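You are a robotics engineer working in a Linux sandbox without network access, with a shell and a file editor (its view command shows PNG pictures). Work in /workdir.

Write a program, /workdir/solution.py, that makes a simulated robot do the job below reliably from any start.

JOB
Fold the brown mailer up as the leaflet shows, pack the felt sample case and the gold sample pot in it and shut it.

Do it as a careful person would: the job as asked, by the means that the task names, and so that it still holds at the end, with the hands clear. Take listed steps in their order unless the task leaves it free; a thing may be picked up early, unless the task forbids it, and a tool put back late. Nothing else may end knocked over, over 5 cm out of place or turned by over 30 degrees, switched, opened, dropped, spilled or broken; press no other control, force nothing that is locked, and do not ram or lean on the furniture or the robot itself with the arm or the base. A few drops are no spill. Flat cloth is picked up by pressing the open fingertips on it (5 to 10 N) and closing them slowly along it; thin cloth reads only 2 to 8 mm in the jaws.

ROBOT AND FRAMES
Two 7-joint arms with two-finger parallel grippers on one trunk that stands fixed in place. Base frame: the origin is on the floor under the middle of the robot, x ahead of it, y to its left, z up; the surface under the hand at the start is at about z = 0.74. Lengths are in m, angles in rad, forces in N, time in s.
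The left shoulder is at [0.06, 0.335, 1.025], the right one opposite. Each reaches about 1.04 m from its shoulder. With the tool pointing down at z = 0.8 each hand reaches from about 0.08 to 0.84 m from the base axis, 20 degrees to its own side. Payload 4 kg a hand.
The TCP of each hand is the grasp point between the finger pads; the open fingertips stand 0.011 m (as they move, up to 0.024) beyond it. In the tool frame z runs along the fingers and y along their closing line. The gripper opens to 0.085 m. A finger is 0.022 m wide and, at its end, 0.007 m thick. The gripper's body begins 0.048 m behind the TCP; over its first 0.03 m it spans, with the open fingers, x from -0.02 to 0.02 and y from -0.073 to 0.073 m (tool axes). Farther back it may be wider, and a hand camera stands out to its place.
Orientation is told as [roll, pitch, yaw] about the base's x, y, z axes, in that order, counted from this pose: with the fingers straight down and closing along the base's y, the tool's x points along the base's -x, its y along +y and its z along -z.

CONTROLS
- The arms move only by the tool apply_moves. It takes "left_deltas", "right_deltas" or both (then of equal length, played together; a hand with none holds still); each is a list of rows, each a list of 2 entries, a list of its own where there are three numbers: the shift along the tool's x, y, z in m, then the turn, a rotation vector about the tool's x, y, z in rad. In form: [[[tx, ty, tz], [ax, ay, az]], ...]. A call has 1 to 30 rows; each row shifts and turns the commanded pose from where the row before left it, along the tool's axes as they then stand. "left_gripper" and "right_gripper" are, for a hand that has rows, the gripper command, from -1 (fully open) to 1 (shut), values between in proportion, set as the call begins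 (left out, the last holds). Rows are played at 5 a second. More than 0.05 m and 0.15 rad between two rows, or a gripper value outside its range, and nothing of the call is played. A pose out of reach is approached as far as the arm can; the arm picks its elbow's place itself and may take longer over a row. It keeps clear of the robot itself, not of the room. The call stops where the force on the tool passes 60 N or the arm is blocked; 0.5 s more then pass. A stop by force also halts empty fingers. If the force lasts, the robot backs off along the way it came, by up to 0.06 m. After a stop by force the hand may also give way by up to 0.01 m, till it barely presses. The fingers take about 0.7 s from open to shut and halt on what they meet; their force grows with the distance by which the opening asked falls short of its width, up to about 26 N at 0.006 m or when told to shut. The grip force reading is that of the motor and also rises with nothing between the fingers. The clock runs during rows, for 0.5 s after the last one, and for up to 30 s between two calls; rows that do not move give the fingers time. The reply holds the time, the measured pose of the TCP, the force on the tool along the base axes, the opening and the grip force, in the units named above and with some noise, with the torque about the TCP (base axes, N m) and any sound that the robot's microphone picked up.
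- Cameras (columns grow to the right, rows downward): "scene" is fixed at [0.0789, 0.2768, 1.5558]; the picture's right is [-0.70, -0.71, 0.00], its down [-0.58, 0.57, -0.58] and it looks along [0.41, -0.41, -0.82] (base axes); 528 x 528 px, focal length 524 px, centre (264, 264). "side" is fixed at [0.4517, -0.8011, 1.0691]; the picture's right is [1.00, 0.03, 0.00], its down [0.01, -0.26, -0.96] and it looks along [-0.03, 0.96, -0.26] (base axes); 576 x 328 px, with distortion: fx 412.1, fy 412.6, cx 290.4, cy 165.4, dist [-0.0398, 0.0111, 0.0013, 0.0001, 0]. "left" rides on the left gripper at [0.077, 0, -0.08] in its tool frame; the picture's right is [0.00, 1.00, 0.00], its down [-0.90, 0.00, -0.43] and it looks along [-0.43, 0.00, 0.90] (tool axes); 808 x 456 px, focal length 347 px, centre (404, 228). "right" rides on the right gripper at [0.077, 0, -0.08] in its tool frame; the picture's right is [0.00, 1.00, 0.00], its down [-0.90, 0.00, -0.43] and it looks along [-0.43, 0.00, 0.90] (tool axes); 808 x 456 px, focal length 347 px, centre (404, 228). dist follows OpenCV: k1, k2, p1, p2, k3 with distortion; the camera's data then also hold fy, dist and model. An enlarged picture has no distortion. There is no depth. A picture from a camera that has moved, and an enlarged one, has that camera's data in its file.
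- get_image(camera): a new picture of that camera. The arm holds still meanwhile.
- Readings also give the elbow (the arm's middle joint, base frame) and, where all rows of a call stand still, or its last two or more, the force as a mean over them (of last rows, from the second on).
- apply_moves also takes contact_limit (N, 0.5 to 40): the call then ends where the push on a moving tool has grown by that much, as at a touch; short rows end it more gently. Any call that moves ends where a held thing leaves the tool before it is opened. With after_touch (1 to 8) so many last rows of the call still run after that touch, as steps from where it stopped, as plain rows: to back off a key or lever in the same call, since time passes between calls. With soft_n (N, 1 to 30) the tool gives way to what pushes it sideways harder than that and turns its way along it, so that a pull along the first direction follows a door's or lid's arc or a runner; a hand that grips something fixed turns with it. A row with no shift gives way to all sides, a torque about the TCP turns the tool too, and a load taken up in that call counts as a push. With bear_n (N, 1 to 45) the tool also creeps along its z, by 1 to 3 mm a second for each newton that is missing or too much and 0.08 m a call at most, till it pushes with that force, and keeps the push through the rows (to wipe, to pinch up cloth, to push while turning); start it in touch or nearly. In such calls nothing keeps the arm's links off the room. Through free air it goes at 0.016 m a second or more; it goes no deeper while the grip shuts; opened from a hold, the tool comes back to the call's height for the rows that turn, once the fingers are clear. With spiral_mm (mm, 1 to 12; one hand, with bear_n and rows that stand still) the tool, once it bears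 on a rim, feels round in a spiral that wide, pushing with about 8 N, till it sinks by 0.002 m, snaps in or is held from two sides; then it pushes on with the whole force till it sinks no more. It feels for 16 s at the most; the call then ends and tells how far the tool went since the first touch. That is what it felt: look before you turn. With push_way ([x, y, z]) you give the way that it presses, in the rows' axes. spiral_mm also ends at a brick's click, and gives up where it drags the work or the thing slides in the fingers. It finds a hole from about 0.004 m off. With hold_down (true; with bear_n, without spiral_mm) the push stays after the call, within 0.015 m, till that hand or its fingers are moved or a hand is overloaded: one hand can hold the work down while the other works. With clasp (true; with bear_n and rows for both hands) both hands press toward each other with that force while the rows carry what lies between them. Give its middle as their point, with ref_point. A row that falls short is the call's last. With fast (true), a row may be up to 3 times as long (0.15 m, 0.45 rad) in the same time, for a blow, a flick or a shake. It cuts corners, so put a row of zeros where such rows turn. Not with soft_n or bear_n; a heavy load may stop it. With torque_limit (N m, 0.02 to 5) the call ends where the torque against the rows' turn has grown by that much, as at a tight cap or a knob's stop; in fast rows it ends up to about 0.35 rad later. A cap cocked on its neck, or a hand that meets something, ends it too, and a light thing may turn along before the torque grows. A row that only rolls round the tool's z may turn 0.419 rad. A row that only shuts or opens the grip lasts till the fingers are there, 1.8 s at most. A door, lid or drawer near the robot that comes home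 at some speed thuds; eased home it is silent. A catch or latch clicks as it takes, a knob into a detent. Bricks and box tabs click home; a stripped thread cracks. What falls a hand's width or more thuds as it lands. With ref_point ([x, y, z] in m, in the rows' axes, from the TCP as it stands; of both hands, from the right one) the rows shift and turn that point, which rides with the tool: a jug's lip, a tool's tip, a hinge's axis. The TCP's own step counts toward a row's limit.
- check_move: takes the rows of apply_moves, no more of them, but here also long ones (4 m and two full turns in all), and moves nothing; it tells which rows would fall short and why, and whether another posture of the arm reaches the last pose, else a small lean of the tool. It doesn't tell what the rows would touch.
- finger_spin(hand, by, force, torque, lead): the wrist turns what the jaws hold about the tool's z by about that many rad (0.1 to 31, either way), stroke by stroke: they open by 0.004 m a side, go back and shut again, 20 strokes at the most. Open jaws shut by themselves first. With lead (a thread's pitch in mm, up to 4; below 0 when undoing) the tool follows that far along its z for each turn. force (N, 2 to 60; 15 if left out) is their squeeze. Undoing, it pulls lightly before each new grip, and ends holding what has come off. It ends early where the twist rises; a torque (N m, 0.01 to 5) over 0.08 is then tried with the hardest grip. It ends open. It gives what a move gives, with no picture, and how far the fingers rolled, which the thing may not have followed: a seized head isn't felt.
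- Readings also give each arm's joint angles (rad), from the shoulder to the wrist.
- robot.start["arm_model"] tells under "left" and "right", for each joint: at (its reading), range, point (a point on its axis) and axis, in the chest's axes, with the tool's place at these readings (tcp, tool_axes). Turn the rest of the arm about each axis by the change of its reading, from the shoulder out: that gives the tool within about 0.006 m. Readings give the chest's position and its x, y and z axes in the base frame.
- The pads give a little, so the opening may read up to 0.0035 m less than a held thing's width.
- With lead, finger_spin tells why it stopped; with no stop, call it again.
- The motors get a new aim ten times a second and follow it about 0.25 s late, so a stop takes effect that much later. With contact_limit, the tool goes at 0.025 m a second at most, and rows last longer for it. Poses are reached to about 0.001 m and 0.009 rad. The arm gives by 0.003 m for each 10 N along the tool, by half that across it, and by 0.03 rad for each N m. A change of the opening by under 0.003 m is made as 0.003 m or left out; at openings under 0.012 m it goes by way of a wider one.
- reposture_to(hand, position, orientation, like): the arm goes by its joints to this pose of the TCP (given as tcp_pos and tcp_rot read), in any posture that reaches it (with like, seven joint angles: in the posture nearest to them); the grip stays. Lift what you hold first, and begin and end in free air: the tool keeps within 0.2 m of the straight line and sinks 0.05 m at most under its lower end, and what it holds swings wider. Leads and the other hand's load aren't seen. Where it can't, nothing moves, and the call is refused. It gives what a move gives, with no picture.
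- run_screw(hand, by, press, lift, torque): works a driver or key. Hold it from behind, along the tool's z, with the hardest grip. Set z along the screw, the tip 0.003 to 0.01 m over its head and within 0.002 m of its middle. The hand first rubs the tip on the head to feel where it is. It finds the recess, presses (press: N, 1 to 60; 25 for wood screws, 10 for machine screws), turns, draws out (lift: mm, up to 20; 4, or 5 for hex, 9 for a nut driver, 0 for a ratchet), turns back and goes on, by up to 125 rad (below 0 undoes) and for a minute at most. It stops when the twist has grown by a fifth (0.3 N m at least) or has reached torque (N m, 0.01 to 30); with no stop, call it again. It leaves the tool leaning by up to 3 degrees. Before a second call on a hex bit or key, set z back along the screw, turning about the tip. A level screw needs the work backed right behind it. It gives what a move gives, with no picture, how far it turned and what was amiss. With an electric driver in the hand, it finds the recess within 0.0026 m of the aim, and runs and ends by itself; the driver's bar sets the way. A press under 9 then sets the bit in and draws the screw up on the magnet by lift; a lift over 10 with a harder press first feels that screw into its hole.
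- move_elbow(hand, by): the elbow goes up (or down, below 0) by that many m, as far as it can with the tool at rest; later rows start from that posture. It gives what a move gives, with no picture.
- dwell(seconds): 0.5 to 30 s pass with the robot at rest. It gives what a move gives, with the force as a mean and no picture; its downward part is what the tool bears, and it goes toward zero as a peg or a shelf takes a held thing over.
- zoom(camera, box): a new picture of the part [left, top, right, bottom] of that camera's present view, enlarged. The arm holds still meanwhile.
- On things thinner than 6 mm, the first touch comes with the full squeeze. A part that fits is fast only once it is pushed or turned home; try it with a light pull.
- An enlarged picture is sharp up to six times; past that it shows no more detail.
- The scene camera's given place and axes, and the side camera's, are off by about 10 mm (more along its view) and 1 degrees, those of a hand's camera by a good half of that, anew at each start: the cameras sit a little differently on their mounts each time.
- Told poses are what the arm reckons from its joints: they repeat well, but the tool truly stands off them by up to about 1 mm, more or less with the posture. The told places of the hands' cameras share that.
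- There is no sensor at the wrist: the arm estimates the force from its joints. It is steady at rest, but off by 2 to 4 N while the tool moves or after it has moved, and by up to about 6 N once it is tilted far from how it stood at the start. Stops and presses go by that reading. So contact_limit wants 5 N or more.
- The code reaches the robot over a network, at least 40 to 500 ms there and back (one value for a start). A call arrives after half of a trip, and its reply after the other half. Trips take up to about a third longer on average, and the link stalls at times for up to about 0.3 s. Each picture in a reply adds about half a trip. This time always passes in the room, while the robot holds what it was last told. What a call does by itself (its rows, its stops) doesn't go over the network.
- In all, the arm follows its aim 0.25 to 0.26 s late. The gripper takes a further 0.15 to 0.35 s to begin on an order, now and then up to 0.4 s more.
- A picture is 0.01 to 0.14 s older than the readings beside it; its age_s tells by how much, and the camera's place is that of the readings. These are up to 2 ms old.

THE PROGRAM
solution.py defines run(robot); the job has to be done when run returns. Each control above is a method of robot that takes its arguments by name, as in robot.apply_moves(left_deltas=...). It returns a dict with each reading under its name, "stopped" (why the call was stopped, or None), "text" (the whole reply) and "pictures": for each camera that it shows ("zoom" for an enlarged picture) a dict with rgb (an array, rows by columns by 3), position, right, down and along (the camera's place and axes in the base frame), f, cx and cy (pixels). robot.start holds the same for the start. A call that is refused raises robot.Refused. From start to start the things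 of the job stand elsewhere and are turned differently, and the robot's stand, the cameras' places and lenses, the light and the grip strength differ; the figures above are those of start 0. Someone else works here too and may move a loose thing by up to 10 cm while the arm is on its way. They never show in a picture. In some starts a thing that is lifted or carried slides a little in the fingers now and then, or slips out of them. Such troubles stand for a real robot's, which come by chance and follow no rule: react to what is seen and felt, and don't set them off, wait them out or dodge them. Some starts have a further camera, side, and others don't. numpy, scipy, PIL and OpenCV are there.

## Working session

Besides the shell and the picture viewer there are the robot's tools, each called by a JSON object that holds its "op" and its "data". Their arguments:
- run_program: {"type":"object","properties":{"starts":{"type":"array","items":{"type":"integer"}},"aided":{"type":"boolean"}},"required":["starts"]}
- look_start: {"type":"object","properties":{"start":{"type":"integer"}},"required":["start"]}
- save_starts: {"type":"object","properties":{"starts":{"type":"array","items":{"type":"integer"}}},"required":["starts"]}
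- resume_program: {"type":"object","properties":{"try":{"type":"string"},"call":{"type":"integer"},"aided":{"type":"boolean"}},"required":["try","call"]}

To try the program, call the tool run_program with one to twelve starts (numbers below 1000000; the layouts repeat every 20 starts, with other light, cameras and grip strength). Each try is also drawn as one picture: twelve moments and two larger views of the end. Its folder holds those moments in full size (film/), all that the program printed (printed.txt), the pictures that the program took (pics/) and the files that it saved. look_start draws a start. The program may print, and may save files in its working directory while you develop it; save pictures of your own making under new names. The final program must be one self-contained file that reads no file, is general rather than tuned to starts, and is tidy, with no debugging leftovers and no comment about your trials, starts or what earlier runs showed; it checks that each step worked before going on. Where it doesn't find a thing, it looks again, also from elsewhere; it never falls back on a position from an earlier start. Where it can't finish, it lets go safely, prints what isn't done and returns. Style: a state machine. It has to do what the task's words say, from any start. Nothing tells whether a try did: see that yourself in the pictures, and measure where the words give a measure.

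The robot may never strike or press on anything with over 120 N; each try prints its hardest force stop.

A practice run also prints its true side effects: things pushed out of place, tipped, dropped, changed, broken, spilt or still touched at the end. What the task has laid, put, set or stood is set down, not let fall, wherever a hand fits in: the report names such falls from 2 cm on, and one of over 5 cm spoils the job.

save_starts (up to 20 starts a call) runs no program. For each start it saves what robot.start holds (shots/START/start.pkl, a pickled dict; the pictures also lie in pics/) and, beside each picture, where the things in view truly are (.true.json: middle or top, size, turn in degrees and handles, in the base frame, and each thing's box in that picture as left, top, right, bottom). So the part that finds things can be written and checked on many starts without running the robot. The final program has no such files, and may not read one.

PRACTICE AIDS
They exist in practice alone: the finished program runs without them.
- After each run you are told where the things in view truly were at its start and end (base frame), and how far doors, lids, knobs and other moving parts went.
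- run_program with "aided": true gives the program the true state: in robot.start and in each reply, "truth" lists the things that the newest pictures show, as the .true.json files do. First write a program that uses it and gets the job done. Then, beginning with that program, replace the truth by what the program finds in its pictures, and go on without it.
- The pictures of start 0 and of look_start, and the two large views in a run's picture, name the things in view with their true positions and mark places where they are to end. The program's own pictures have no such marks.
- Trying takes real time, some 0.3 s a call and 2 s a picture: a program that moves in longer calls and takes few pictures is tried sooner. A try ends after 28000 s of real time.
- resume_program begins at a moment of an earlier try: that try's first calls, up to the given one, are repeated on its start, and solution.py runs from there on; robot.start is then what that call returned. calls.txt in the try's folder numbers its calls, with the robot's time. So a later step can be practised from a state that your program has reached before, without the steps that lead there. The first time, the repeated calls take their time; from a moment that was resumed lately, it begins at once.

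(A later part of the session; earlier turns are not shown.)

{"op": "run_program", "data": {"starts": [501,504,505,506,508,513,515,517], "aided": true}}

```text
start 501: the program ran to its end; ended at 766 s after 515 calls; force stops 0; side effects: none; picture: runs/059_start501/film.png
truly, at the start (base frame, m): brown mailer middle [0.432, 0.022, 0.741], turned -53.0 degrees; felt sample case middle [0.64, 0.287, 0.748], turned 163.0 degrees; brown mailer inside top [0.435, 0.024, 0.743], turned -53.0 degrees; gold sample pot middle [0.531, -0.24, 0.748], turned -29.0 degrees; brown mailer left lid wing middle [0.506, 0.208, 0.741], turned to 0.0 degrees (shut 90.0, open 0.0); brown mailer lid middle [0.568, 0.125, 0.741], turned to -0.0 degrees (shut 90.0, open 0.0); brown mailer tuck flap middle [0.632, 0.173, 0.741], turned to -0.0 degrees (shut 90.0, open 0.0); brown mailer left back ear middle [0.43, 0.164, 0.741], turned to 0.0 degrees (shut 90.0, open 0.0); brown mailer back wall middle [0.501, 0.074, 0.741], turned to -0.0 degrees (shut 90.0, open 0.0); brown mailer right lid wing middle [0.631, 0.043, 0.741], turned to 0.0 degrees (shut 90.0, open 0.0); brown mailer right inner wall middle [0.545, -0.128, 0.741], turned to 0.0 degrees (shut 90.0, open 0.0); brown mailer right wall top middle [0.526, -0.102, 0.741], turned to 0.0 degrees (shut 90.0, open 0.0); brown mailer left outer wall middle [0.358, 0.12, 0.741], turned to -0.0 degrees (shut 90.0, open 0.0); brown mailer right front ear middle [0.434, -0.121, 0.741], turned to -0.0 degrees (shut 90.0, open 0.0); brown mailer left wall top middle [0.338, 0.146, 0.741], turned to 0.0 degrees (shut 90.0, open 0.0); brown mailer right outer wall middle [0.506, -0.076, 0.741], turned to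 -0.0 degrees (shut 90.0, open 0.0)
truly, at the end (base frame, m): brown mailer middle [0.446, -0.055, 0.741], turned -88.0 degrees; brown mailer inside top [0.45, -0.055, 0.743], turned -88.0 degrees; gold sample pot middle [0.449, -0.091, 0.751], turned -3.0 degrees; brown mailer right wall top middle [0.45, -0.146, 0.801], turned to 78.9 degrees (shut 90.0, open 0.0); brown mailer left wall top middle [0.442, 0.035, 0.801], turned to 83.1 degrees (shut 90.0, open 0.0); brown mailer right lid wing middle [0.45, -0.137, 0.776], turned to 90.2 degrees (shut 90.0, open 0.0); brown mailer right outer wall middle [0.45, -0.149, 0.771], turned to 89.6 degrees (shut 90.0, open 0.0); brown mailer left outer wall middle [0.442, 0.038, 0.771], turned to 89.6 degrees (shut 90.0, open 0.0); brown mailer right inner wall middle [0.45, -0.142, 0.773], turned to 100.3 degrees (shut 90.0, open 0.0); brown mailer left lid wing middle [0.443, 0.025, 0.777], turned to 93.2 degrees (shut 90.0, open 0.0); brown mailer left inner wall middle [0.442, 0.031, 0.772], turned to 96.1 degrees (shut 90.0, open 0.0); brown mailer right front ear middle [0.418, -0.147, 0.77], turned to 89.5 degrees (shut 90.0, open 0.0); brown mailer right back ear middle [0.481, -0.144, 0.769], turned to 89.5 degrees (shut 90.0, open 0.0); brown mailer lid middle [0.446, -0.055, 0.798], turned to 91.2 degrees (shut 90.0, open 0.0); brown mailer back wall middle [0.502, -0.053, 0.771], turned to 91.2 degrees (shut 90.0, open 0.0); brown mailer front wall middle [0.389, -0.058, 0.771], turned to 89.1 degrees (shut 90.0, open 0.0)
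truly, parts that move: brown mailer left lid wing turns from 90 (shut) to 0 (open) degrees: 0 at the start, -1.4 to 172 on the way, 93.2 at the end; brown mailer lid turns from 90 (shut) to 0 (open) degrees: -0 at the start, -23.5 to 91.2 on the way, 91.2 at the end; brown mailer tuck flap turns from 90 (shut) to 0 (open) degrees: -0 at the start, -27.4 to 114.9 on the way, 88.4 at the end; brown mailer left back ear turns from 90 (shut) to 0 (open) degrees: 0 at the start, -70.1 to 134.7 on the way, 89.5 at the end; brown mailer back wall turns from 90 (shut) to 0 (open) degrees: -0 at the start, -0 to 161.8 on the way, 91.2 at the end; brown mailer right lid wing turns from 90 (shut) to 0 (open) degrees: 0 at the start, 0 to 172 on the way, 90.2 at the end; brown mailer right inner wall turns from 90 (shut) to 0 (open) degrees: 0 at the start, -13.2 to 118.2 on the way, 100.3 at the end; brown mailer right wall top turns from 90 (shut) to 0 (open) degrees: 0 at the start, -3.4 to 84.1 on the way, 78.9 at the end
Done: the mailer is folded, packed and shut.

start 504: the program ran to its end; ended at 986 s after 514 calls; force stops 0; side effects: none; picture: runs/059_start504/film.png
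truly, at the start (base frame, m): brown mailer middle [0.415, -0.025, 0.741], turned -116.0 degrees; felt sample case middle [0.686, 0.257, 0.748], turned 133.0 degrees; brown mailer inside top [0.419, -0.027, 0.743], turned -116.0 degrees; gold sample pot middle [0.533, -0.29, 0.748], turned 17.0 degrees; brown mailer right lid wing middle [0.525, -0.192, 0.741], turned to 0.0 degrees (shut 90.0, open 0.0); brown mailer right back ear middle [0.442, -0.165, 0.741], turned to 0.0 degrees (shut 90.0, open 0.0); brown mailer lid middle [0.569, -0.099, 0.741], turned to -0.0 degrees (shut 90.0, open 0.0); brown mailer tuck flap middle [0.642, -0.133, 0.741], turned to -0.0 degrees (shut 90.0, open 0.0); brown mailer back wall middle [0.493, -0.062, 0.741], turned to -0.0 degrees (shut 90.0, open 0.0); brown mailer right outer wall middle [0.362, -0.136, 0.741], turned to -0.0 degrees (shut 90.0, open 0.0); brown mailer right wall top middle [0.348, -0.165, 0.741], turned to 0.0 degrees (shut 90.0, open 0.0); brown mailer right inner wall middle [0.334, -0.195, 0.741], turned to 0.0 degrees (shut 90.0, open 0.0); brown mailer left wall top middle [0.483, 0.116, 0.741], turned to 0.0 degrees (shut 90.0, open 0.0); brown mailer left front ear middle [0.389, 0.115, 0.741], turned to -0.0 degrees (shut 90.0, open 0.0); brown mailer left inner wall middle [0.497, 0.145, 0.741], turned to 0.0 degrees (shut 90.0, open 0.0); brown mailer left outer wall middle [0.469, 0.086, 0.741], turned to -0.0 degrees (shut 90.0, open 0.0)
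truly, at the end (base frame, m): brown mailer middle [0.445, -0.054, 0.741], turned -90.0 degrees; felt sample case middle [0.446, -0.027, 0.751], turned 20.0 degrees; gold sample pot middle [0.447, -0.091, 0.751], turned 55.0 degrees; brown mailer left wall top middle [0.445, 0.036, 0.801], turned to 89.4 degrees (shut 90.0, open 0.0); brown mailer right wall top middle [0.446, -0.144, 0.801], turned to 89.0 degrees (shut 90.0, open 0.0); brown mailer left outer wall middle [0.445, 0.039, 0.771], turned to 89.5 degrees (shut 90.0, open 0.0); brown mailer left lid wing middle [0.445, 0.026, 0.777], turned to 94.9 degrees (shut 90.0, open 0.0); brown mailer right lid wing middle [0.446, -0.136, 0.777], turned to 91.1 degrees (shut 90.0, open 0.0); brown mailer right outer wall middle [0.446, -0.148, 0.771], turned to 89.5 degrees (shut 90.0, open 0.0); brown mailer left inner wall middle [0.445, 0.032, 0.772], turned to 89.9 degrees (shut 90.0, open 0.0); brown mailer right inner wall middle [0.446, -0.141, 0.772], turned to 90.3 degrees (shut 90.0, open 0.0); brown mailer right front ear middle [0.414, -0.144, 0.77], turned to 89.5 degrees (shut 90.0, open 0.0); brown mailer right back ear middle [0.477, -0.144, 0.769], turned to 89.5 degrees (shut 90.0, open 0.0); brown mailer lid middle [0.446, -0.054, 0.798], turned to 91.0 degrees (shut 90.0, open 0.0); brown mailer back wall middle [0.501, -0.054, 0.771], turned to 91.2 degrees (shut 90.0, open 0.0); brown mailer tuck flap middle [0.391, -0.054, 0.77], turned to 88.6 degrees (shut 90.0, open 0.0)
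truly, parts that move: brown mailer right lid wing turns from 90 (shut) to 0 (open) degrees: 0 at the start, 0 to 172 on the way, 91.1 at the end; brown mailer right back ear turns from 90 (shut) to 0 (open) degrees: 0 at the start, -73.8 to 130.7 on the way, 89.5 at the end; brown mailer lid turns from 90 (shut) to 0 (open) degrees: -0 at the start, -23.6 to 91 on the way, 91 at the end; brown mailer tuck flap turns from 90 (shut) to 0 (open) degrees: -0 at the start, -27.6 to 114.4 on the way, 88.6 at the end; brown mailer back wall turns from 90 (shut) to 0 (open) degrees: -0 at the start, -0 to 162.4 on the way, 91.2 at the end; brown mailer right outer wall turns from 90 (shut) to 0 (open) degrees: -0 at the start, -0.1 to 90.9 on the way, 89.5 at the end; brown mailer right wall top turns from 90 (shut) to 0 (open) degrees: 0 at the start, -3.4 to 94.9 on the way, 89 at the end; brown mailer right inner wall turns from 90 (shut) to 0 (open) degrees: 0 at the start, -13.2 to 115.7 on the way, 90.3 at the end
Done: the mailer is folded, packed and shut.

start 505: the program ran to its end; ended at 957 s after 554 calls; force stops 0; side effects: none; picture: runs/059_start505/film.png
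truly, at the start (base frame, m): brown mailer middle [0.488, 0.148, 0.741], turned -151.0 degrees; felt sample case middle [0.475, 0.422, 0.748], turned -62.0 degrees; brown mailer inside top [0.49, 0.145, 0.743], turned -151.0 degrees; gold sample pot middle [0.529, -0.218, 0.748], turned -106.0 degrees; brown mailer right back ear middle [0.428, 0.019, 0.741], turned to 0.0 degrees (shut 90.0, open 0.0); brown mailer right inner wall middle [0.323, 0.058, 0.741], turned to 0.0 degrees (shut 90.0, open 0.0); brown mailer right wall top middle [0.351, 0.073, 0.741], turned to 0.0 degrees (shut 90.0, open 0.0); brown mailer right lid wing middle [0.479, -0.052, 0.741], turned to 0.0 degrees (shut 90.0, open 0.0); brown mailer right outer wall middle [0.38, 0.089, 0.741], turned to -0.0 degrees (shut 90.0, open 0.0); brown mailer back wall middle [0.529, 0.072, 0.741], turned to -0.0 degrees (shut 90.0, open 0.0); brown mailer right front ear middle [0.347, 0.167, 0.741], turned to -0.0 degrees (shut 90.0, open 0.0); brown mailer lid middle [0.57, -0.002, 0.741], turned to -0.0 degrees (shut 90.0, open 0.0); brown mailer tuck flap middle [0.608, -0.072, 0.741], turned to -0.0 degrees (shut 90.0, open 0.0); brown mailer front wall middle [0.447, 0.223, 0.741], turned to 0.0 degrees (shut 90.0, open 0.0); brown mailer left front ear middle [0.548, 0.277, 0.741], turned to -0.0 degrees (shut 90.0, open 0.0); brown mailer left lid wing middle [0.661, 0.047, 0.741], turned to 0.0 degrees (shut 90.0, open 0.0)
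truly, at the end (base frame, m): brown mailer middle [0.443, -0.057, 0.741], turned -92.0 degrees; felt sample case middle [0.445, -0.029, 0.751], turned -163.0 degrees; brown mailer left wall top middle [0.446, 0.033, 0.801], turned to 88.2 degrees (shut 90.0, open 0.0); brown mailer right wall top middle [0.439, -0.148, 0.801], turned to 78.9 degrees (shut 90.0, open 0.0); brown mailer left outer wall middle [0.446, 0.036, 0.771], turned to 89.5 degrees (shut 90.0, open 0.0); brown mailer left lid wing middle [0.446, 0.023, 0.777], turned to 93.7 degrees (shut 90.0, open 0.0); brown mailer right outer wall middle [0.439, -0.151, 0.771], turned to 89.6 degrees (shut 90.0, open 0.0); brown mailer right lid wing middle [0.44, -0.139, 0.776], turned to 91.3 degrees (shut 90.0, open 0.0); brown mailer right inner wall middle [0.44, -0.144, 0.773], turned to 100.3 degrees (shut 90.0, open 0.0); brown mailer left inner wall middle [0.445, 0.029, 0.772], turned to 91.1 degrees (shut 90.0, open 0.0); brown mailer right front ear middle [0.408, -0.146, 0.77], turned to 89.5 degrees (shut 90.0, open 0.0); brown mailer left front ear middle [0.414, 0.034, 0.77], turned to 89.5 degrees (shut 90.0, open 0.0); brown mailer right back ear middle [0.47, -0.149, 0.769], turned to 89.5 degrees (shut 90.0, open 0.0); brown mailer lid middle [0.443, -0.057, 0.798], turned to 91.2 degrees (shut 90.0, open 0.0); brown mailer back wall middle [0.498, -0.059, 0.771], turned to 91.2 degrees (shut 90.0, open 0.0); brown mailer front wall middle [0.386, -0.056, 0.771], turned to 89.1 degrees (shut 90.0, open 0.0)
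truly, parts that move: brown mailer right back ear turns from 90 (shut) to 0 (open) degrees: 0 at the start, -77.4 to 130.1 on the way, 89.5 at the end; brown mailer right inner wall turns from 90 (shut) to 0 (open) degrees: 0 at the start, -13 to 115.1 on the way, 100.3 at the end; brown mailer right wall top turns from 90 (shut) to 0 (open) degrees: 0 at the start, -3.6 to 82.9 on the way, 78.9 at the end; brown mailer right lid wing turns from 90 (shut) to 0 (open) degrees: 0 at the start, 0 to 172 on the way, 91.3 at the end; brown mailer right outer wall turns from 90 (shut) to 0 (open) degrees: -0 at the start, -0.1 to 90.5 on the way, 89.6 at the end; brown mailer back wall turns from 90 (shut) to 0 (open) degrees: -0 at the start, -0 to 163 on the way, 91.2 at the end; brown mailer right front ear turns from 90 (shut) to 0 (open) degrees: -0 at the start, -78.8 to 137.5 on the way, 89.5 at the end; brown mailer lid turns from 90 (shut) to 0 (open) degrees: -0 at the start, -24.1 to 91.2 on the way, 91.2 at the end
Done: the mailer is folded, packed and shut.

start 506: the program ran to its end; ended at 154 s after 113 calls; force stops 0; side effects: none; picture: runs/059_start506/film.png
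truly, at the start (base frame, m): brown mailer middle [0.371, -0.07, 0.741], turned -55.0 degrees; felt sample case middle [0.435, 0.228, 0.748], turned -68.0 degrees; brown mailer inside top [0.374, -0.067, 0.743], turned -55.0 degrees; gold sample pot middle [0.604, -0.263, 0.748], turned -4.0 degrees; brown mailer right inner wall middle [0.478, -0.224, 0.741], turned to 0.0 degrees (shut 90.0, open 0.0); brown mailer right wall top middle [0.459, -0.198, 0.741], turned to 0.0 degrees (shut 90.0, open 0.0); brown mailer right outer wall middle [0.441, -0.171, 0.741], turned to -0.0 degrees (shut 90.0, open 0.0); brown mailer right back ear middle [0.506, -0.116, 0.741], turned to 0.0 degrees (shut 90.0, open 0.0); brown mailer right front ear middle [0.366, -0.212, 0.741], turned to -0.0 degrees (shut 90.0, open 0.0); brown mailer left lid wing middle [0.453, 0.113, 0.741], turned to 0.0 degrees (shut 90.0, open 0.0); brown mailer right lid wing middle [0.571, -0.058, 0.741], turned to 0.0 degrees (shut 90.0, open 0.0); brown mailer left back ear middle [0.375, 0.073, 0.741], turned to 0.0 degrees (shut 90.0, open 0.0); brown mailer lid middle [0.511, 0.027, 0.741], turned to -0.0 degrees (shut 90.0, open 0.0); brown mailer back wall middle [0.442, -0.021, 0.741], turned to -0.0 degrees (shut 90.0, open 0.0); brown mailer tuck flap middle [0.578, 0.073, 0.741], turned to -0.0 degrees (shut 90.0, open 0.0); brown mailer left outer wall middle [0.301, 0.032, 0.741], turned to -0.0 degrees (shut 90.0, open 0.0)
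truly, at the end (base frame, m): brown mailer middle [0.371, -0.07, 0.741], turned -55.0 degrees; felt sample case middle [0.435, 0.228, 0.748], turned -68.0 degrees; brown mailer inside top [0.374, -0.067, 0.743], turned -55.0 degrees; gold sample pot middle [0.554, -0.341, 0.762], turned -113.0 degrees; brown mailer left wall top middle [0.282, 0.059, 0.741], turned to 0.0 degrees (shut 90.0, open 0.0); brown mailer left outer wall middle [0.301, 0.032, 0.741], turned to -0.0 degrees (shut 90.0, open 0.0); brown mailer left back ear middle [0.375, 0.073, 0.741], turned to 0.0 degrees (shut 90.0, open 0.0); brown mailer left inner wall middle [0.264, 0.085, 0.741], turned to 0.0 degrees (shut 90.0, open 0.0); brown mailer right front ear middle [0.366, -0.212, 0.741], turned to -0.0 degrees (shut 90.0, open 0.0); brown mailer front wall middle [0.3, -0.118, 0.741], turned to 0.0 degrees (shut 90.0, open 0.0); brown mailer left front ear middle [0.236, -0.023, 0.741], turned to -0.0 degrees (shut 90.0, open 0.0); brown mailer left lid wing middle [0.453, 0.113, 0.741], turned to 0.0 degrees (shut 90.0, open 0.0); brown mailer right outer wall middle [0.441, -0.171, 0.741], turned to -0.0 degrees (shut 90.0, open 0.0); brown mailer right wall top middle [0.459, -0.198, 0.741], turned to 0.0 degrees (shut 90.0, open 0.0); brown mailer back wall middle [0.442, -0.021, 0.741], turned to -0.0 degrees (shut 90.0, open 0.0); brown mailer right inner wall middle [0.478, -0.224, 0.741], turned to 0.0 degrees (shut 90.0, open 0.0)
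truly, parts that move: brown mailer right inner wall turns from 90 (shut) to 0 (open) degrees: 0 at the start, 0 to 0 on the way, 0 at the end; brown mailer right wall top turns from 90 (shut) to 0 (open) degrees: 0 at the start, 0 to 0 on the way, 0 at the end; brown mailer right outer wall turns from 90 (shut) to 0 (open) degrees: -0 at the start, -0 to -0 on the way, -0 at the end; brown mailer right back ear turns from 90 (shut) to 0 (open) degrees: 0 at the start, 0 to 0 on the way, 0 at the end; brown mailer right front ear turns from 90 (shut) to 0 (open) degrees: -0 at the start, -0 to -0 on the way, -0 at the end; brown mailer left lid wing turns from 90 (shut) to 0 (open) degrees: 0 at the start, 0 to 0 on the way, 0 at the end; brown mailer right lid wing turns from 90 (shut) to 0 (open) degrees: 0 at the start, 0 to 0 on the way, 0 at the end; brown mailer left back ear turns from 90 (shut) to 0 (open) degrees: 0 at the start, 0 to 0 on the way, 0 at the end
Trouble at 'make room': the gold sample pot is not in the fingers
Trouble at 'make room': the gold sample pot is not in sight
Trouble at 'make room': the right hand does not reach
Trouble at 'make room': the gold sample pot is not in sight
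Trouble at 'make room': the right hand does not reach
Not done: make room, square the blank, loosen the front wall, raise the back wall, move the blank to the work place, raise the front wall, fold the right ears in, roll the right wall in, fold the left ears in, roll the left wall in, pack the felt sample case, pack the gold sample pot, stand the lid up, fold the wings in, bend the tuck flap, shut the lid.

start 508: the program ran to its end; ended at 843 s after 535 calls; force stops 0; side effects: none; picture: runs/059_start508/film.png
truly, at the start (base frame, m): brown mailer middle [0.408, -0.025, 0.741], turned -69.0 degrees; felt sample case middle [0.363, 0.251, 0.748], turned -87.0 degrees; brown mailer inside top [0.412, -0.023, 0.743], turned -69.0 degrees; gold sample pot middle [0.288, -0.275, 0.748], turned 13.0 degrees; brown mailer right inner wall middle [0.475, -0.201, 0.741], turned to 0.0 degrees (shut 90.0, open 0.0); brown mailer left lid wing middle [0.531, 0.133, 0.741], turned to 0.0 degrees (shut 90.0, open 0.0); brown mailer right wall top middle [0.464, -0.17, 0.741], turned to 0.0 degrees (shut 90.0, open 0.0); brown mailer left back ear middle [0.446, 0.113, 0.741], turned to 0.0 degrees (shut 90.0, open 0.0); brown mailer right outer wall middle [0.452, -0.14, 0.741], turned to -0.0 degrees (shut 90.0, open 0.0); brown mailer lid middle [0.567, 0.036, 0.741], turned to -0.0 degrees (shut 90.0, open 0.0); brown mailer tuck flap middle [0.643, 0.065, 0.741], turned to -0.0 degrees (shut 90.0, open 0.0); brown mailer back wall middle [0.489, 0.006, 0.741], turned to -0.0 degrees (shut 90.0, open 0.0); brown mailer right back ear middle [0.528, -0.102, 0.741], turned to 0.0 degrees (shut 90.0, open 0.0); brown mailer right front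 ear middle [0.37, -0.162, 0.741], turned to -0.0 degrees (shut 90.0, open 0.0); brown mailer left outer wall middle [0.364, 0.09, 0.741], turned to -0.0 degrees (shut 90.0, open 0.0); brown mailer left wall top middle [0.352, 0.121, 0.741], turned to 0.0 degrees (shut 90.0, open 0.0)
truly, at the end (base frame, m): brown mailer middle [0.455, -0.056, 0.741], turned -90.0 degrees; felt sample case middle [0.453, -0.029, 0.751], turned -160.0 degrees; gold sample pot middle [0.455, -0.092, 0.751], turned 126.0 degrees; brown mailer right wall top middle [0.455, -0.146, 0.801], turned to 83.6 degrees (shut 90.0, open 0.0); brown mailer left wall top middle [0.454, 0.034, 0.801], turned to 85.0 degrees (shut 90.0, open 0.0); brown mailer right outer wall middle [0.455, -0.149, 0.771], turned to 89.6 degrees (shut 90.0, open 0.0); brown mailer right lid wing middle [0.456, -0.137, 0.776], turned to 90.7 degrees (shut 90.0, open 0.0); brown mailer right inner wall middle [0.455, -0.142, 0.772], turned to 95.6 degrees (shut 90.0, open 0.0); brown mailer left outer wall middle [0.454, 0.038, 0.771], turned to 89.5 degrees (shut 90.0, open 0.0); brown mailer left lid wing middle [0.455, 0.025, 0.777], turned to 93.4 degrees (shut 90.0, open 0.0); brown mailer right front ear middle [0.423, -0.146, 0.77], turned to 89.5 degrees (shut 90.0, open 0.0); brown mailer left inner wall middle [0.454, 0.031, 0.772], turned to 94.3 degrees (shut 90.0, open 0.0); brown mailer right back ear middle [0.486, -0.146, 0.769], turned to 89.5 degrees (shut 90.0, open 0.0); brown mailer left front ear middle [0.422, 0.034, 0.77], turned to 89.5 degrees (shut 90.0, open 0.0); brown mailer lid middle [0.455, -0.056, 0.798], turned to 91.2 degrees (shut 90.0, open 0.0); brown mailer back wall middle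 [0.511, -0.055, 0.771], turned to 91.2 degrees (shut 90.0, open 0.0)
truly, parts that move: brown mailer right inner wall turns from 90 (shut) to 0 (open) degrees: 0 at the start, -14.2 to 113.9 on the way, 95.6 at the end; brown mailer left lid wing turns from 90 (shut) to 0 (open) degrees: 0 at the start, -1.4 to 172 on the way, 93.4 at the end; brown mailer right wall top turns from 90 (shut) to 0 (open) degrees: 0 at the start, -3.5 to 88.8 on the way, 83.6 at the end; brown mailer left back ear turns from 90 (shut) to 0 (open) degrees: 0 at the start, -76.2 to 134.1 on the way, 89.5 at the end; brown mailer right outer wall turns from 90 (shut) to 0 (open) degrees: -0 at the start, -0.1 to 90.4 on the way, 89.6 at the end; brown mailer lid turns from 90 (shut) to 0 (open) degrees: -0 at the start, -23.9 to 91.2 on the way, 91.2 at the end; brown mailer tuck flap turns from 90 (shut) to 0 (open) degrees: -0 at the start, -27.4 to 115.7 on the way, 88.3 at the end; brown mailer back wall turns from 90 (shut) to 0 (open) degrees: -0 at the start, -0 to 162.9 on the way, 91.2 at the end
Trouble at 'pack the gold sample pot': the gold sample pot is not in the fingers
Done: the mailer is folded, packed and shut.

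start 513: the program ran to its end; ended at 807 s after 524 calls; force stops 0; side effects: none; picture: runs/059_start513/film.png
truly, at the start (base frame, m): brown mailer middle [0.432, 0.033, 0.741], turned -78.0 degrees; felt sample case middle [0.355, 0.298, 0.748], turned -63.0 degrees; brown mailer inside top [0.436, 0.034, 0.743], turned -78.0 degrees; gold sample pot middle [0.47, -0.259, 0.748], turned -22.0 degrees; brown mailer right inner wall middle [0.47, -0.151, 0.741], turned to 0.0 degrees (shut 90.0, open 0.0); brown mailer right wall top middle [0.463, -0.119, 0.741], turned to 0.0 degrees (shut 90.0, open 0.0); brown mailer right outer wall middle [0.457, -0.087, 0.741], turned to -0.0 degrees (shut 90.0, open 0.0); brown mailer right back ear middle [0.538, -0.062, 0.741], turned to 0.0 degrees (shut 90.0, open 0.0); brown mailer left back ear middle [0.491, 0.163, 0.741], turned to 0.0 degrees (shut 90.0, open 0.0); brown mailer left inner wall middle [0.393, 0.218, 0.741], turned to 0.0 degrees (shut 90.0, open 0.0); brown mailer left wall top middle [0.4, 0.186, 0.741], turned to 0.0 degrees (shut 90.0, open 0.0); brown mailer left lid wing middle [0.578, 0.17, 0.741], turned to 0.0 degrees (shut 90.0, open 0.0); brown mailer left outer wall middle [0.407, 0.154, 0.741], turned to -0.0 degrees (shut 90.0, open 0.0); brown mailer right front ear middle [0.372, -0.096, 0.741], turned to -0.0 degrees (shut 90.0, open 0.0); brown mailer right lid wing middle [0.621, -0.033, 0.741], turned to 0.0 degrees (shut 90.0, open 0.0); brown mailer back wall middle [0.516, 0.051, 0.741], turned to -0.0 degrees (shut 90.0, open 0.0)
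truly, at the end (base frame, m): brown mailer middle [0.445, -0.055, 0.741], turned -89.0 degrees; felt sample case middle [0.447, -0.025, 0.751], turned -160.0 degrees; brown mailer inside top [0.449, -0.055, 0.743], turned -89.0 degrees; gold sample pot middle [0.447, -0.093, 0.751], turned 16.0 degrees; brown mailer left wall top middle [0.444, 0.035, 0.801], turned to 88.0 degrees (shut 90.0, open 0.0); brown mailer right wall top middle [0.447, -0.145, 0.801], turned to 76.3 degrees (shut 90.0, open 0.0); brown mailer left outer wall middle [0.444, 0.039, 0.771], turned to 89.5 degrees (shut 90.0, open 0.0); brown mailer left lid wing middle [0.444, 0.026, 0.777], turned to 93.0 degrees (shut 90.0, open 0.0); brown mailer right lid wing middle [0.447, -0.137, 0.777], turned to 90.4 degrees (shut 90.0, open 0.0); brown mailer right outer wall middle [0.447, -0.148, 0.771], turned to 89.7 degrees (shut 90.0, open 0.0); brown mailer right inner wall middle [0.447, -0.141, 0.773], turned to 102.8 degrees (shut 90.0, open 0.0); brown mailer left inner wall middle [0.444, 0.032, 0.772], turned to 91.3 degrees (shut 90.0, open 0.0); brown mailer left front ear middle [0.412, 0.035, 0.77], turned to 89.5 degrees (shut 90.0, open 0.0); brown mailer right front ear middle [0.415, -0.146, 0.77], turned to 89.5 degrees (shut 90.0, open 0.0); brown mailer right back ear middle [0.478, -0.144, 0.769], turned to 89.5 degrees (shut 90.0, open 0.0); brown mailer lid middle [0.446, -0.055, 0.798], turned to 91.0 degrees (shut 90.0, open 0.0)
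truly, parts that move: brown mailer right inner wall turns from 90 (shut) to 0 (open) degrees: 0 at the start, -13.8 to 114.6 on the way, 102.8 at the end; brown mailer right wall top turns from 90 (shut) to 0 (open) degrees: 0 at the start, -3.4 to 80.1 on the way, 76.3 at the end; brown mailer right outer wall turns from 90 (shut) to 0 (open) degrees: -0 at the start, -0.1 to 90.4 on the way, 89.7 at the end; brown mailer right back ear turns from 90 (shut) to 0 (open) degrees: 0 at the start, -74 to 129.4 on the way, 89.5 at the end; brown mailer left back ear turns from 90 (shut) to 0 (open) degrees: 0 at the start, -74 to 134.2 on the way, 89.5 at the end; brown mailer left inner wall turns from 90 (shut) to 0 (open) degrees: 0 at the start, -12.9 to 108.4 on the way, 91.3 at the end; brown mailer left wall top turns from 90 (shut) to 0 (open) degrees: 0 at the start, -3.6 to 98 on the way, 88 at the end; brown mailer left lid wing turns from 90 (shut) to 0 (open) degrees: 0 at the start, -1.5 to 172 on the way, 93 at the end
Done: the mailer is folded, packed and shut.

start 515: the program ran to its end; ended at 998 s after 541 calls; force stops 0; side effects: none; picture: runs/059_start515/film.png
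truly, at the start (base frame, m): brown mailer middle [0.425, -0.057, 0.741], turned 8.0 degrees; felt sample case middle [0.584, 0.262, 0.748], turned -128.0 degrees; brown mailer inside top [0.425, -0.053, 0.743], turned 8.0 degrees; gold sample pot middle [0.338, -0.278, 0.748], turned -19.0 degrees; brown mailer right lid wing middle [0.505, 0.127, 0.741], turned to 0.0 degrees (shut 90.0, open 0.0); brown mailer right back ear middle [0.528, 0.043, 0.741], turned to 0.0 degrees (shut 90.0, open 0.0); brown mailer lid middle [0.402, 0.112, 0.741], turned to -0.0 degrees (shut 90.0, open 0.0); brown mailer tuck flap middle [0.392, 0.192, 0.741], turned to -0.0 degrees (shut 90.0, open 0.0); brown mailer back wall middle [0.414, 0.029, 0.741], turned to -0.0 degrees (shut 90.0, open 0.0); brown mailer right outer wall middle [0.547, -0.04, 0.741], turned to -0.0 degrees (shut 90.0, open 0.0); brown mailer right wall top middle [0.58, -0.036, 0.741], turned to 0.0 degrees (shut 90.0, open 0.0); brown mailer right inner wall middle [0.612, -0.031, 0.741], turned to 0.0 degrees (shut 90.0, open 0.0); brown mailer left lid wing middle [0.3, 0.099, 0.741], turned to 0.0 degrees (shut 90.0, open 0.0); brown mailer left back ear middle [0.3, 0.012, 0.741], turned to 0.0 degrees (shut 90.0, open 0.0); brown mailer front wall middle [0.437, -0.142, 0.741], turned to 0.0 degrees (shut 90.0, open 0.0); brown mailer right front ear middle [0.551, -0.125, 0.741], turned to -0.0 degrees (shut 90.0, open 0.0)
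truly, at the end (base frame, m): brown mailer middle [0.455, -0.053, 0.741], turned -90.0 degrees; gold sample pot middle [0.457, -0.092, 0.751], turned 18.0 degrees; brown mailer right wall top middle [0.454, -0.143, 0.801], turned to 81.1 degrees (shut 90.0, open 0.0); brown mailer left wall top middle [0.456, 0.037, 0.801], turned to 88.6 degrees (shut 90.0, open 0.0); brown mailer right outer wall middle [0.454, -0.147, 0.771], turned to 89.6 degrees (shut 90.0, open 0.0); brown mailer left outer wall middle [0.456, 0.04, 0.771], turned to 89.5 degrees (shut 90.0, open 0.0); brown mailer right lid wing middle [0.455, -0.135, 0.776], turned to 91.4 degrees (shut 90.0, open 0.0); brown mailer left lid wing middle [0.456, 0.027, 0.777], turned to 94.6 degrees (shut 90.0, open 0.0); brown mailer right inner wall middle [0.454, -0.14, 0.773], turned to 98.1 degrees (shut 90.0, open 0.0); brown mailer left inner wall middle [0.456, 0.033, 0.772], turned to 90.7 degrees (shut 90.0, open 0.0); brown mailer right front ear middle [0.422, -0.143, 0.77], turned to 89.5 degrees (shut 90.0, open 0.0); brown mailer left front ear middle [0.424, 0.037, 0.77], turned to 89.5 degrees (shut 90.0, open 0.0); brown mailer right back ear middle [0.485, -0.144, 0.769], turned to 89.5 degrees (shut 90.0, open 0.0); brown mailer lid middle [0.455, -0.053, 0.798], turned to 91.2 degrees (shut 90.0, open 0.0); brown mailer back wall middle [0.511, -0.054, 0.771], turned to 91.2 degrees (shut 90.0, open 0.0); brown mailer front wall middle [0.398, -0.053, 0.771], turned to 89.1 degrees (shut 90.0, open 0.0)
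truly, parts that move: brown mailer right lid wing turns from 90 (shut) to 0 (open) degrees: 0 at the start, 0 to 172 on the way, 91.4 at the end; brown mailer right back ear turns from 90 (shut) to 0 (open) degrees: 0 at the start, -73.6 to 129.9 on the way, 89.5 at the end; brown mailer lid turns from 90 (shut) to 0 (open) degrees: -0 at the start, -25 to 91.2 on the way, 91.2 at the end; brown mailer tuck flap turns from 90 (shut) to 0 (open) degrees: -0 at the start, -28.9 to 118.6 on the way, 88.4 at the end; brown mailer back wall turns from 90 (shut) to 0 (open) degrees: -0 at the start, -0 to 162.5 on the way, 91.2 at the end; brown mailer right outer wall turns from 90 (shut) to 0 (open) degrees: -0 at the start, -0.1 to 90.5 on the way, 89.6 at the end; brown mailer right wall top turns from 90 (shut) to 0 (open) degrees: 0 at the start, -3.2 to 86.2 on the way, 81.1 at the end; brown mailer right inner wall turns from 90 (shut) to 0 (open) degrees: 0 at the start, -13.2 to 115.7 on the way, 98.1 at the end
Done: the mailer is folded, packed and shut.

start 517: the program ran to its end; ended at 769 s after 514 calls; force stops 0; side effects: none; picture: runs/059_start517/film.png
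truly, at the start (base frame, m): brown mailer middle [0.455, -0.051, 0.741], turned -60.0 degrees; felt sample case middle [0.433, 0.269, 0.748], turned -105.0 degrees; brown mailer inside top [0.459, -0.049, 0.743], turned -60.0 degrees; gold sample pot middle [0.542, -0.315, 0.748], turned 82.0 degrees; brown mailer left lid wing middle [0.552, 0.125, 0.741], turned to 0.0 degrees (shut 90.0, open 0.0); brown mailer right inner wall middle [0.55, -0.214, 0.741], turned to 0.0 degrees (shut 90.0, open 0.0); brown mailer left back ear middle [0.471, 0.091, 0.741], turned to 0.0 degrees (shut 90.0, open 0.0); brown mailer right wall top middle [0.533, -0.186, 0.741], turned to 0.0 degrees (shut 90.0, open 0.0); brown mailer right front ear middle [0.44, -0.193, 0.741], turned to -0.0 degrees (shut 90.0, open 0.0); brown mailer right outer wall middle [0.517, -0.157, 0.741], turned to -0.0 degrees (shut 90.0, open 0.0); brown mailer lid middle [0.603, 0.034, 0.741], turned to -0.0 degrees (shut 90.0, open 0.0); brown mailer left wall top middle [0.377, 0.084, 0.741], turned to 0.0 degrees (shut 90.0, open 0.0); brown mailer left inner wall middle [0.361, 0.112, 0.741], turned to 0.0 degrees (shut 90.0, open 0.0); brown mailer left outer wall middle [0.394, 0.056, 0.741], turned to -0.0 degrees (shut 90.0, open 0.0); brown mailer back wall middle [0.53, -0.008, 0.741], turned to -0.0 degrees (shut 90.0, open 0.0); brown mailer tuck flap middle [0.673, 0.075, 0.741], turned to -0.0 degrees (shut 90.0, open 0.0)
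truly, at the end (base frame, m): brown mailer middle [0.443, -0.054, 0.741], turned -88.0 degrees; felt sample case middle [0.443, -0.025, 0.751], turned -158.0 degrees; gold sample pot middle [0.445, -0.092, 0.751], turned 122.0 degrees; brown mailer right wall top middle [0.446, -0.144, 0.801], turned to 88.0 degrees (shut 90.0, open 0.0); brown mailer left wall top middle [0.439, 0.036, 0.801], turned to 88.7 degrees (shut 90.0, open 0.0); brown mailer right lid wing middle [0.446, -0.136, 0.777], turned to 90.0 degrees (shut 90.0, open 0.0); brown mailer right outer wall middle [0.446, -0.148, 0.771], turned to 89.5 degrees (shut 90.0, open 0.0); brown mailer left outer wall middle [0.439, 0.039, 0.771], turned to 89.5 degrees (shut 90.0, open 0.0); brown mailer left lid wing middle [0.44, 0.027, 0.777], turned to 93.3 degrees (shut 90.0, open 0.0); brown mailer right inner wall middle [0.446, -0.14, 0.772], turned to 91.3 degrees (shut 90.0, open 0.0); brown mailer left inner wall middle [0.439, 0.032, 0.772], turned to 90.6 degrees (shut 90.0, open 0.0); brown mailer right front ear middle [0.414, -0.145, 0.77], turned to 89.5 degrees (shut 90.0, open 0.0); brown mailer left front ear middle [0.407, 0.035, 0.77], turned to 89.5 degrees (shut 90.0, open 0.0); brown mailer right back ear middle [0.477, -0.143, 0.769], turned to 89.5 degrees (shut 90.0, open 0.0); brown mailer lid middle [0.443, -0.054, 0.799], turned to 90.8 degrees (shut 90.0, open 0.0); brown mailer back wall middle [0.498, -0.052, 0.771], turned to 91.2 degrees (shut 90.0, open 0.0)
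truly, parts that move: brown mailer left lid wing turns from 90 (shut) to 0 (open) degrees: 0 at the start, -1.5 to 172 on the way, 93.3 at the end; brown mailer right inner wall turns from 90 (shut) to 0 (open) degrees: 0 at the start, -13.3 to 118.1 on the way, 91.3 at the end; brown mailer left back ear turns from 90 (shut) to 0 (open) degrees: 0 at the start, -72 to 133.8 on the way, 89.5 at the end; brown mailer right wall top turns from 90 (shut) to 0 (open) degrees: 0 at the start, -3.4 to 94.6 on the way, 88 at the end; brown mailer right front ear turns from 90 (shut) to 0 (open) degrees: -0 at the start, -78.9 to 138.3 on the way, 89.5 at the end; brown mailer right outer wall turns from 90 (shut) to 0 (open) degrees: -0 at the start, -0.1 to 90.7 on the way, 89.5 at the end; brown mailer lid turns from 90 (shut) to 0 (open) degrees: -0 at the start, -23.7 to 90.8 on the way, 90.8 at the end; brown mailer left wall top turns from 90 (shut) to 0 (open) degrees: 0 at the start, -3.6 to 98 on the way, 88.7 at the end
Done: the mailer is folded, packed and shut.
```

```bash
cd /workdir; /tmp/sm runs/059_start*; cat runs/059_start506/log.txt | bash /tmp/lg | head -60; ls runs/059_start506 runs/059_start506/pics
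```

```text
== runs/059_start501
 >8:rtop81 rin98 >10:ltop84 >14:rwing90 lwing93 >15:lid-7 tuck44 >bent:lid52 tuck114 >16:rtop79 ltop83 #515 t765 Emax 368
== runs/059_start504
 >8:rtop91 rin88 >10:ltop92 >14:rwing91 lwing95 >15:lid-7 tuck44 >bent:lid50 tuck111 >16:rtop89 ltop89 #514 t982 Emax 366
== runs/059_start505
  see #213 True 1 [ 1.6 -0.4 -0.2] n221 e1.5 b0.002 d0.2 1.1s rbe(31,66)
  see #215 True 1 [ 1.6 -0.5 -0.2] n225 e1.5 b0.001 d0.2 1.0s rbe(37,66)
 >8:rtop81 rin98 >10:ltop91 >14:rwing91 lwing94 >15:lid-8 tuck45 >bent:lid50 tuck117 >16:rtop79 ltop88 #554 t955 Emax 385
== runs/059_start506
  TROUBLE the gold sample pot is not in the fingers
  trouble    #26 t40 [371 -70] -55.0 0  L[0,0,0]w85 R[1,-1,0]w0 E193 q6 [1.3 1.1]
  TROUBLE the gold sample pot is not in sight
  trouble    #61 t84 [371 -70] -55.0 0  L[1,0,2]w85 R[1,0,1]w85 E402 q6 [0.8 0.9]
  # 65 right hand out of reach, row 7 (row 7: joint 3, 7 at its end ; short by 0.011 m and 0.017 rad)
  TROUBLE the right hand does not reach
  trouble    #66 t91 [371 -70] -55.0 0  L[0,-1,1]w85 R[-1,2,-1]w76 E309 q6 [1. 1.]
  TROUBLE the gold sample pot is not in sight
  trouble    #105 t144 [371 -70] -55.0 0  L[1,0,0]w85 R[-1,2,0]w85 E372 q6 [0.8 0.9]
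  # 109 right hand out of reach, row 7 (row 7: joint 3, 7 at its end ; short by 0.011 m and 0.017 rad)
  TROUBLE the right hand does not reach
  trouble    #110 t150 [371 -70] -55.0 0  L[1,0,1]w85 R[0,-1,1]w76 E319 q6 [1.  1.1] Emax 402
== runs/059_start508
 >8:rtop86 rin93 >10:ltop87
  TROUBLE the gold sample pot is not in the fingers
  trouble    #391 t619 [459 -54] -89.0 0 tuck4 rtop86 rin93 ltop87 lin92 L[0,2,1]w76 R[0,1,-1]w0 E290 q6 [0.3 0.3]
 >14:rwing91 lwing94 >15:lid-7 tuck44 >bent:lid50 tuck116 >16:rtop84 ltop85 #535 t841 Emax 352
== runs/059_start513
 >8:rtop78 rin102 >10:ltop91 >14:rwing90 lwing93 >15:lid-7 tuck44 >bent:lid51 tuck117 >16:rtop76 ltop88 #524 t806 Emax 356
== runs/059_start515
 >8:rtop83 rin96 >10:ltop92 >14:rwing92 lwing95 >15:lid-8 tuck45 >bent:lid46 tuck114 >16:rtop81 ltop89 #541 t995 Emax 362
== runs/059_start517
 >8:rtop91 rin88 >10:ltop91 >14:rwing90 lwing93 >15:lid-7 tuck44 >bent:lid49 tuck114 >16:rtop88 ltop89 #514 t768 Emax 356
  # 3 move_e l E 304 [ 0.2  0.3 -0.4  1.4  0.1  1.4  2.5]
  # 14 repost l E 288 [ 0.7  0.2  0.4  1.9 -0.3  0.9 -0.2]
    spot case True [436.2 228.9 111.4] [435. 228. 748.] -68.0 0
    spot  pot True [ 603.6 -262.6    0. ] [ 604. -263.  748.] -4.0 0
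0 d the things #18 t19 [371 -70] -55.0 0  L[2,-1,0]w85 R[0,3,0]w85 E325 q6 [0.9 0.9]
    plan [371. -69. -56.] [302. -55. -90.] [445. -55. -90.] [array([ 4.1,  5.2,  3.1, -0.2, -0.3,  0.4]), array([-0.9, -9.8, -6.1, -0.1, -0.5,  0.2])]
    spot  pot True [ 604.5 -263.8    0. ] [ 604. -263.  748.] -4.0 0
TROUBLE the gold sample pot is not in the fingers
trouble    #26 t40 [371 -70] -55.0 0  L[0,0,0]w85 R[1,-1,0]w0 E193 q6 [1.3 1.1]
    q [ 1.   0.4  0.7  1.5 -0.3  1.3 -1.8] [-0.2  1.  -0.8  1.4  0.9  1.1  0.8]
    spot  pot False [ 554. -341.  762.] -113.0 83
  # 37 move_e l E 375 [ 1.4 -0.1  0.7  2.1  0.3  1.1 -1.2]
  # 39 move_e l E 392 [ 1.4 -0.2  0.7  2.1  0.4  1.1 -1. ]
  # 41 move_e l E 401 [ 1.4 -0.2  0.7  2.1  0.4  1.1 -1. ]
    spot  pot False [ 554. -341.  762.] -113.0 83
    spot  pot False [ 554. -341.  762.] -113.0 83
    spot  pot False [ 554. -341.  762.] -113.0 83
    spot  pot False [ 554. -341.  762.] -113.0 83
    spot  pot False [ 554. -341.  762.] -113.0 83
TROUBLE the gold sample pot is not in sight
trouble    #61 t84 [371 -70] -55.0 0  L[1,0,2]w85 R[1,0,1]w85 E402 q6 [0.8 0.9]
    q [ 0.8  0.1  0.2  1.9 -0.1  1.   2.6] [-2.   0.  -2.2  2.  -0.1  1.   3. ]
  # 65 right hand out of reach, row 7 (row 7: joint 3, 7 at its end ; short by 0.011 m and 0.017 rad)
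TROUBLE the right hand does not reach
trouble    #66 t91 [371 -70] -55.0 0  L[0,-1,1]w85 R[-1,2,-1]w76 E309 q6 [1. 1.]
    q [ 0.9  0.2  0.1  1.8 -0.   1.2  2.4] [-3.  -0.6 -3.1  1.2 -0.   1.4  3.1]
    spot  pot False [ 554. -341.  762.] -113.0 83
  # 80 move_e l E 359 [ 0.8 -0.1  0.2  2.1  0.2  1.  -0.4]
  # 82 move_e l E 371 [ 0.9 -0.1  0.2  2.1  0.3  1.  -0.8]
    spot  pot False [ 554. -341.  762.] -113.0 83
    spot  pot False [ 554. -341.  762.] -113.0 83
    spot  pot False [ 554. -341.  762.] -113.0 83
    spot  pot False [ 554. -341.  762.] -113.0 83
    spot  pot False [ 554. -341.  762.] -113.0 83
TROUBLE the gold sample pot is not in sight
trouble    #105 t144 [371 -70] -55.0 0  L[1,0,0]w85 R[-1,2,0]w85 E372 q6 [0.8 0.9]
    q [ 0.4  0.1 -0.2  1.9 -0.1  1.   2.5] [-2.2  0.  -2.3  2.  -0.2  1.1  3.1]
  # 109 right hand out of reach, row 7 (row 7: joint 3, 7 at its end ; short by 0.011 m and 0.017 rad)
TROUBLE the right hand does not reach
trouble    #110 t150 [371 -70] -55.0 0  L[1,0,1]w85 R[0,-1,1]w76 E319 q6 [1.  1.1]
    q [ 0.5  0.2 -0.3  1.8  0.1  1.2  2.3] [-3.  -0.6 -3.1  1.2 -0.   1.4  3.1]
runs/059_start506:
calls.txt
film
film.png
log.txt
pics
printed.txt
sheet.jpg
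solution.py
state0.pkl
state1.pkl

runs/059_start506/pics:
000_left.json
000_left.png
000_right.json
000_right.png
000_scene.json
000_scene.png
000_side.json
000_side.png
001_left.json
001_left.png
002_right.json
002_right.png
005_left.json
005_left.png
006_right.json
006_right.png
014_left.json
014_left.png
015_right.json
015_right.png
020_left.json
020_left.png
021_right.json
021_right.png
024_right.json
024_right.png
030_side.json
030_side.png
031_zoom.json
031_zoom.png
039_right.json
039_right.png
051_left.json
051_left.png
052_right.json
052_right.png
056_left.json
056_left.png
057_right.json
057_right.png
059_left.json
059_left.png
060_right.json
060_right.png
064_left.json
064_left.png
065_right.json
065_right.png
071_left.json
071_left.png
072_right.json
072_right.png
073_zoom.json
073_zoom.png
079_zoom.json
079_zoom.png
088_right.json
088_right.png
100_left.json
100_left.png
101_right.json
101_right.png
105_left.json
105_left.png
106_right.json
106_right.png
109_left.json
109_left.png
110_right.json
110_right.png
116_left.json
116_left.png
117_right.json
117_right.png
124_left.json
124_left.png
125_right.json
125_right.png
126_zoom.json
126_zoom.png
131_zoom.json
131_zoom.png
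```

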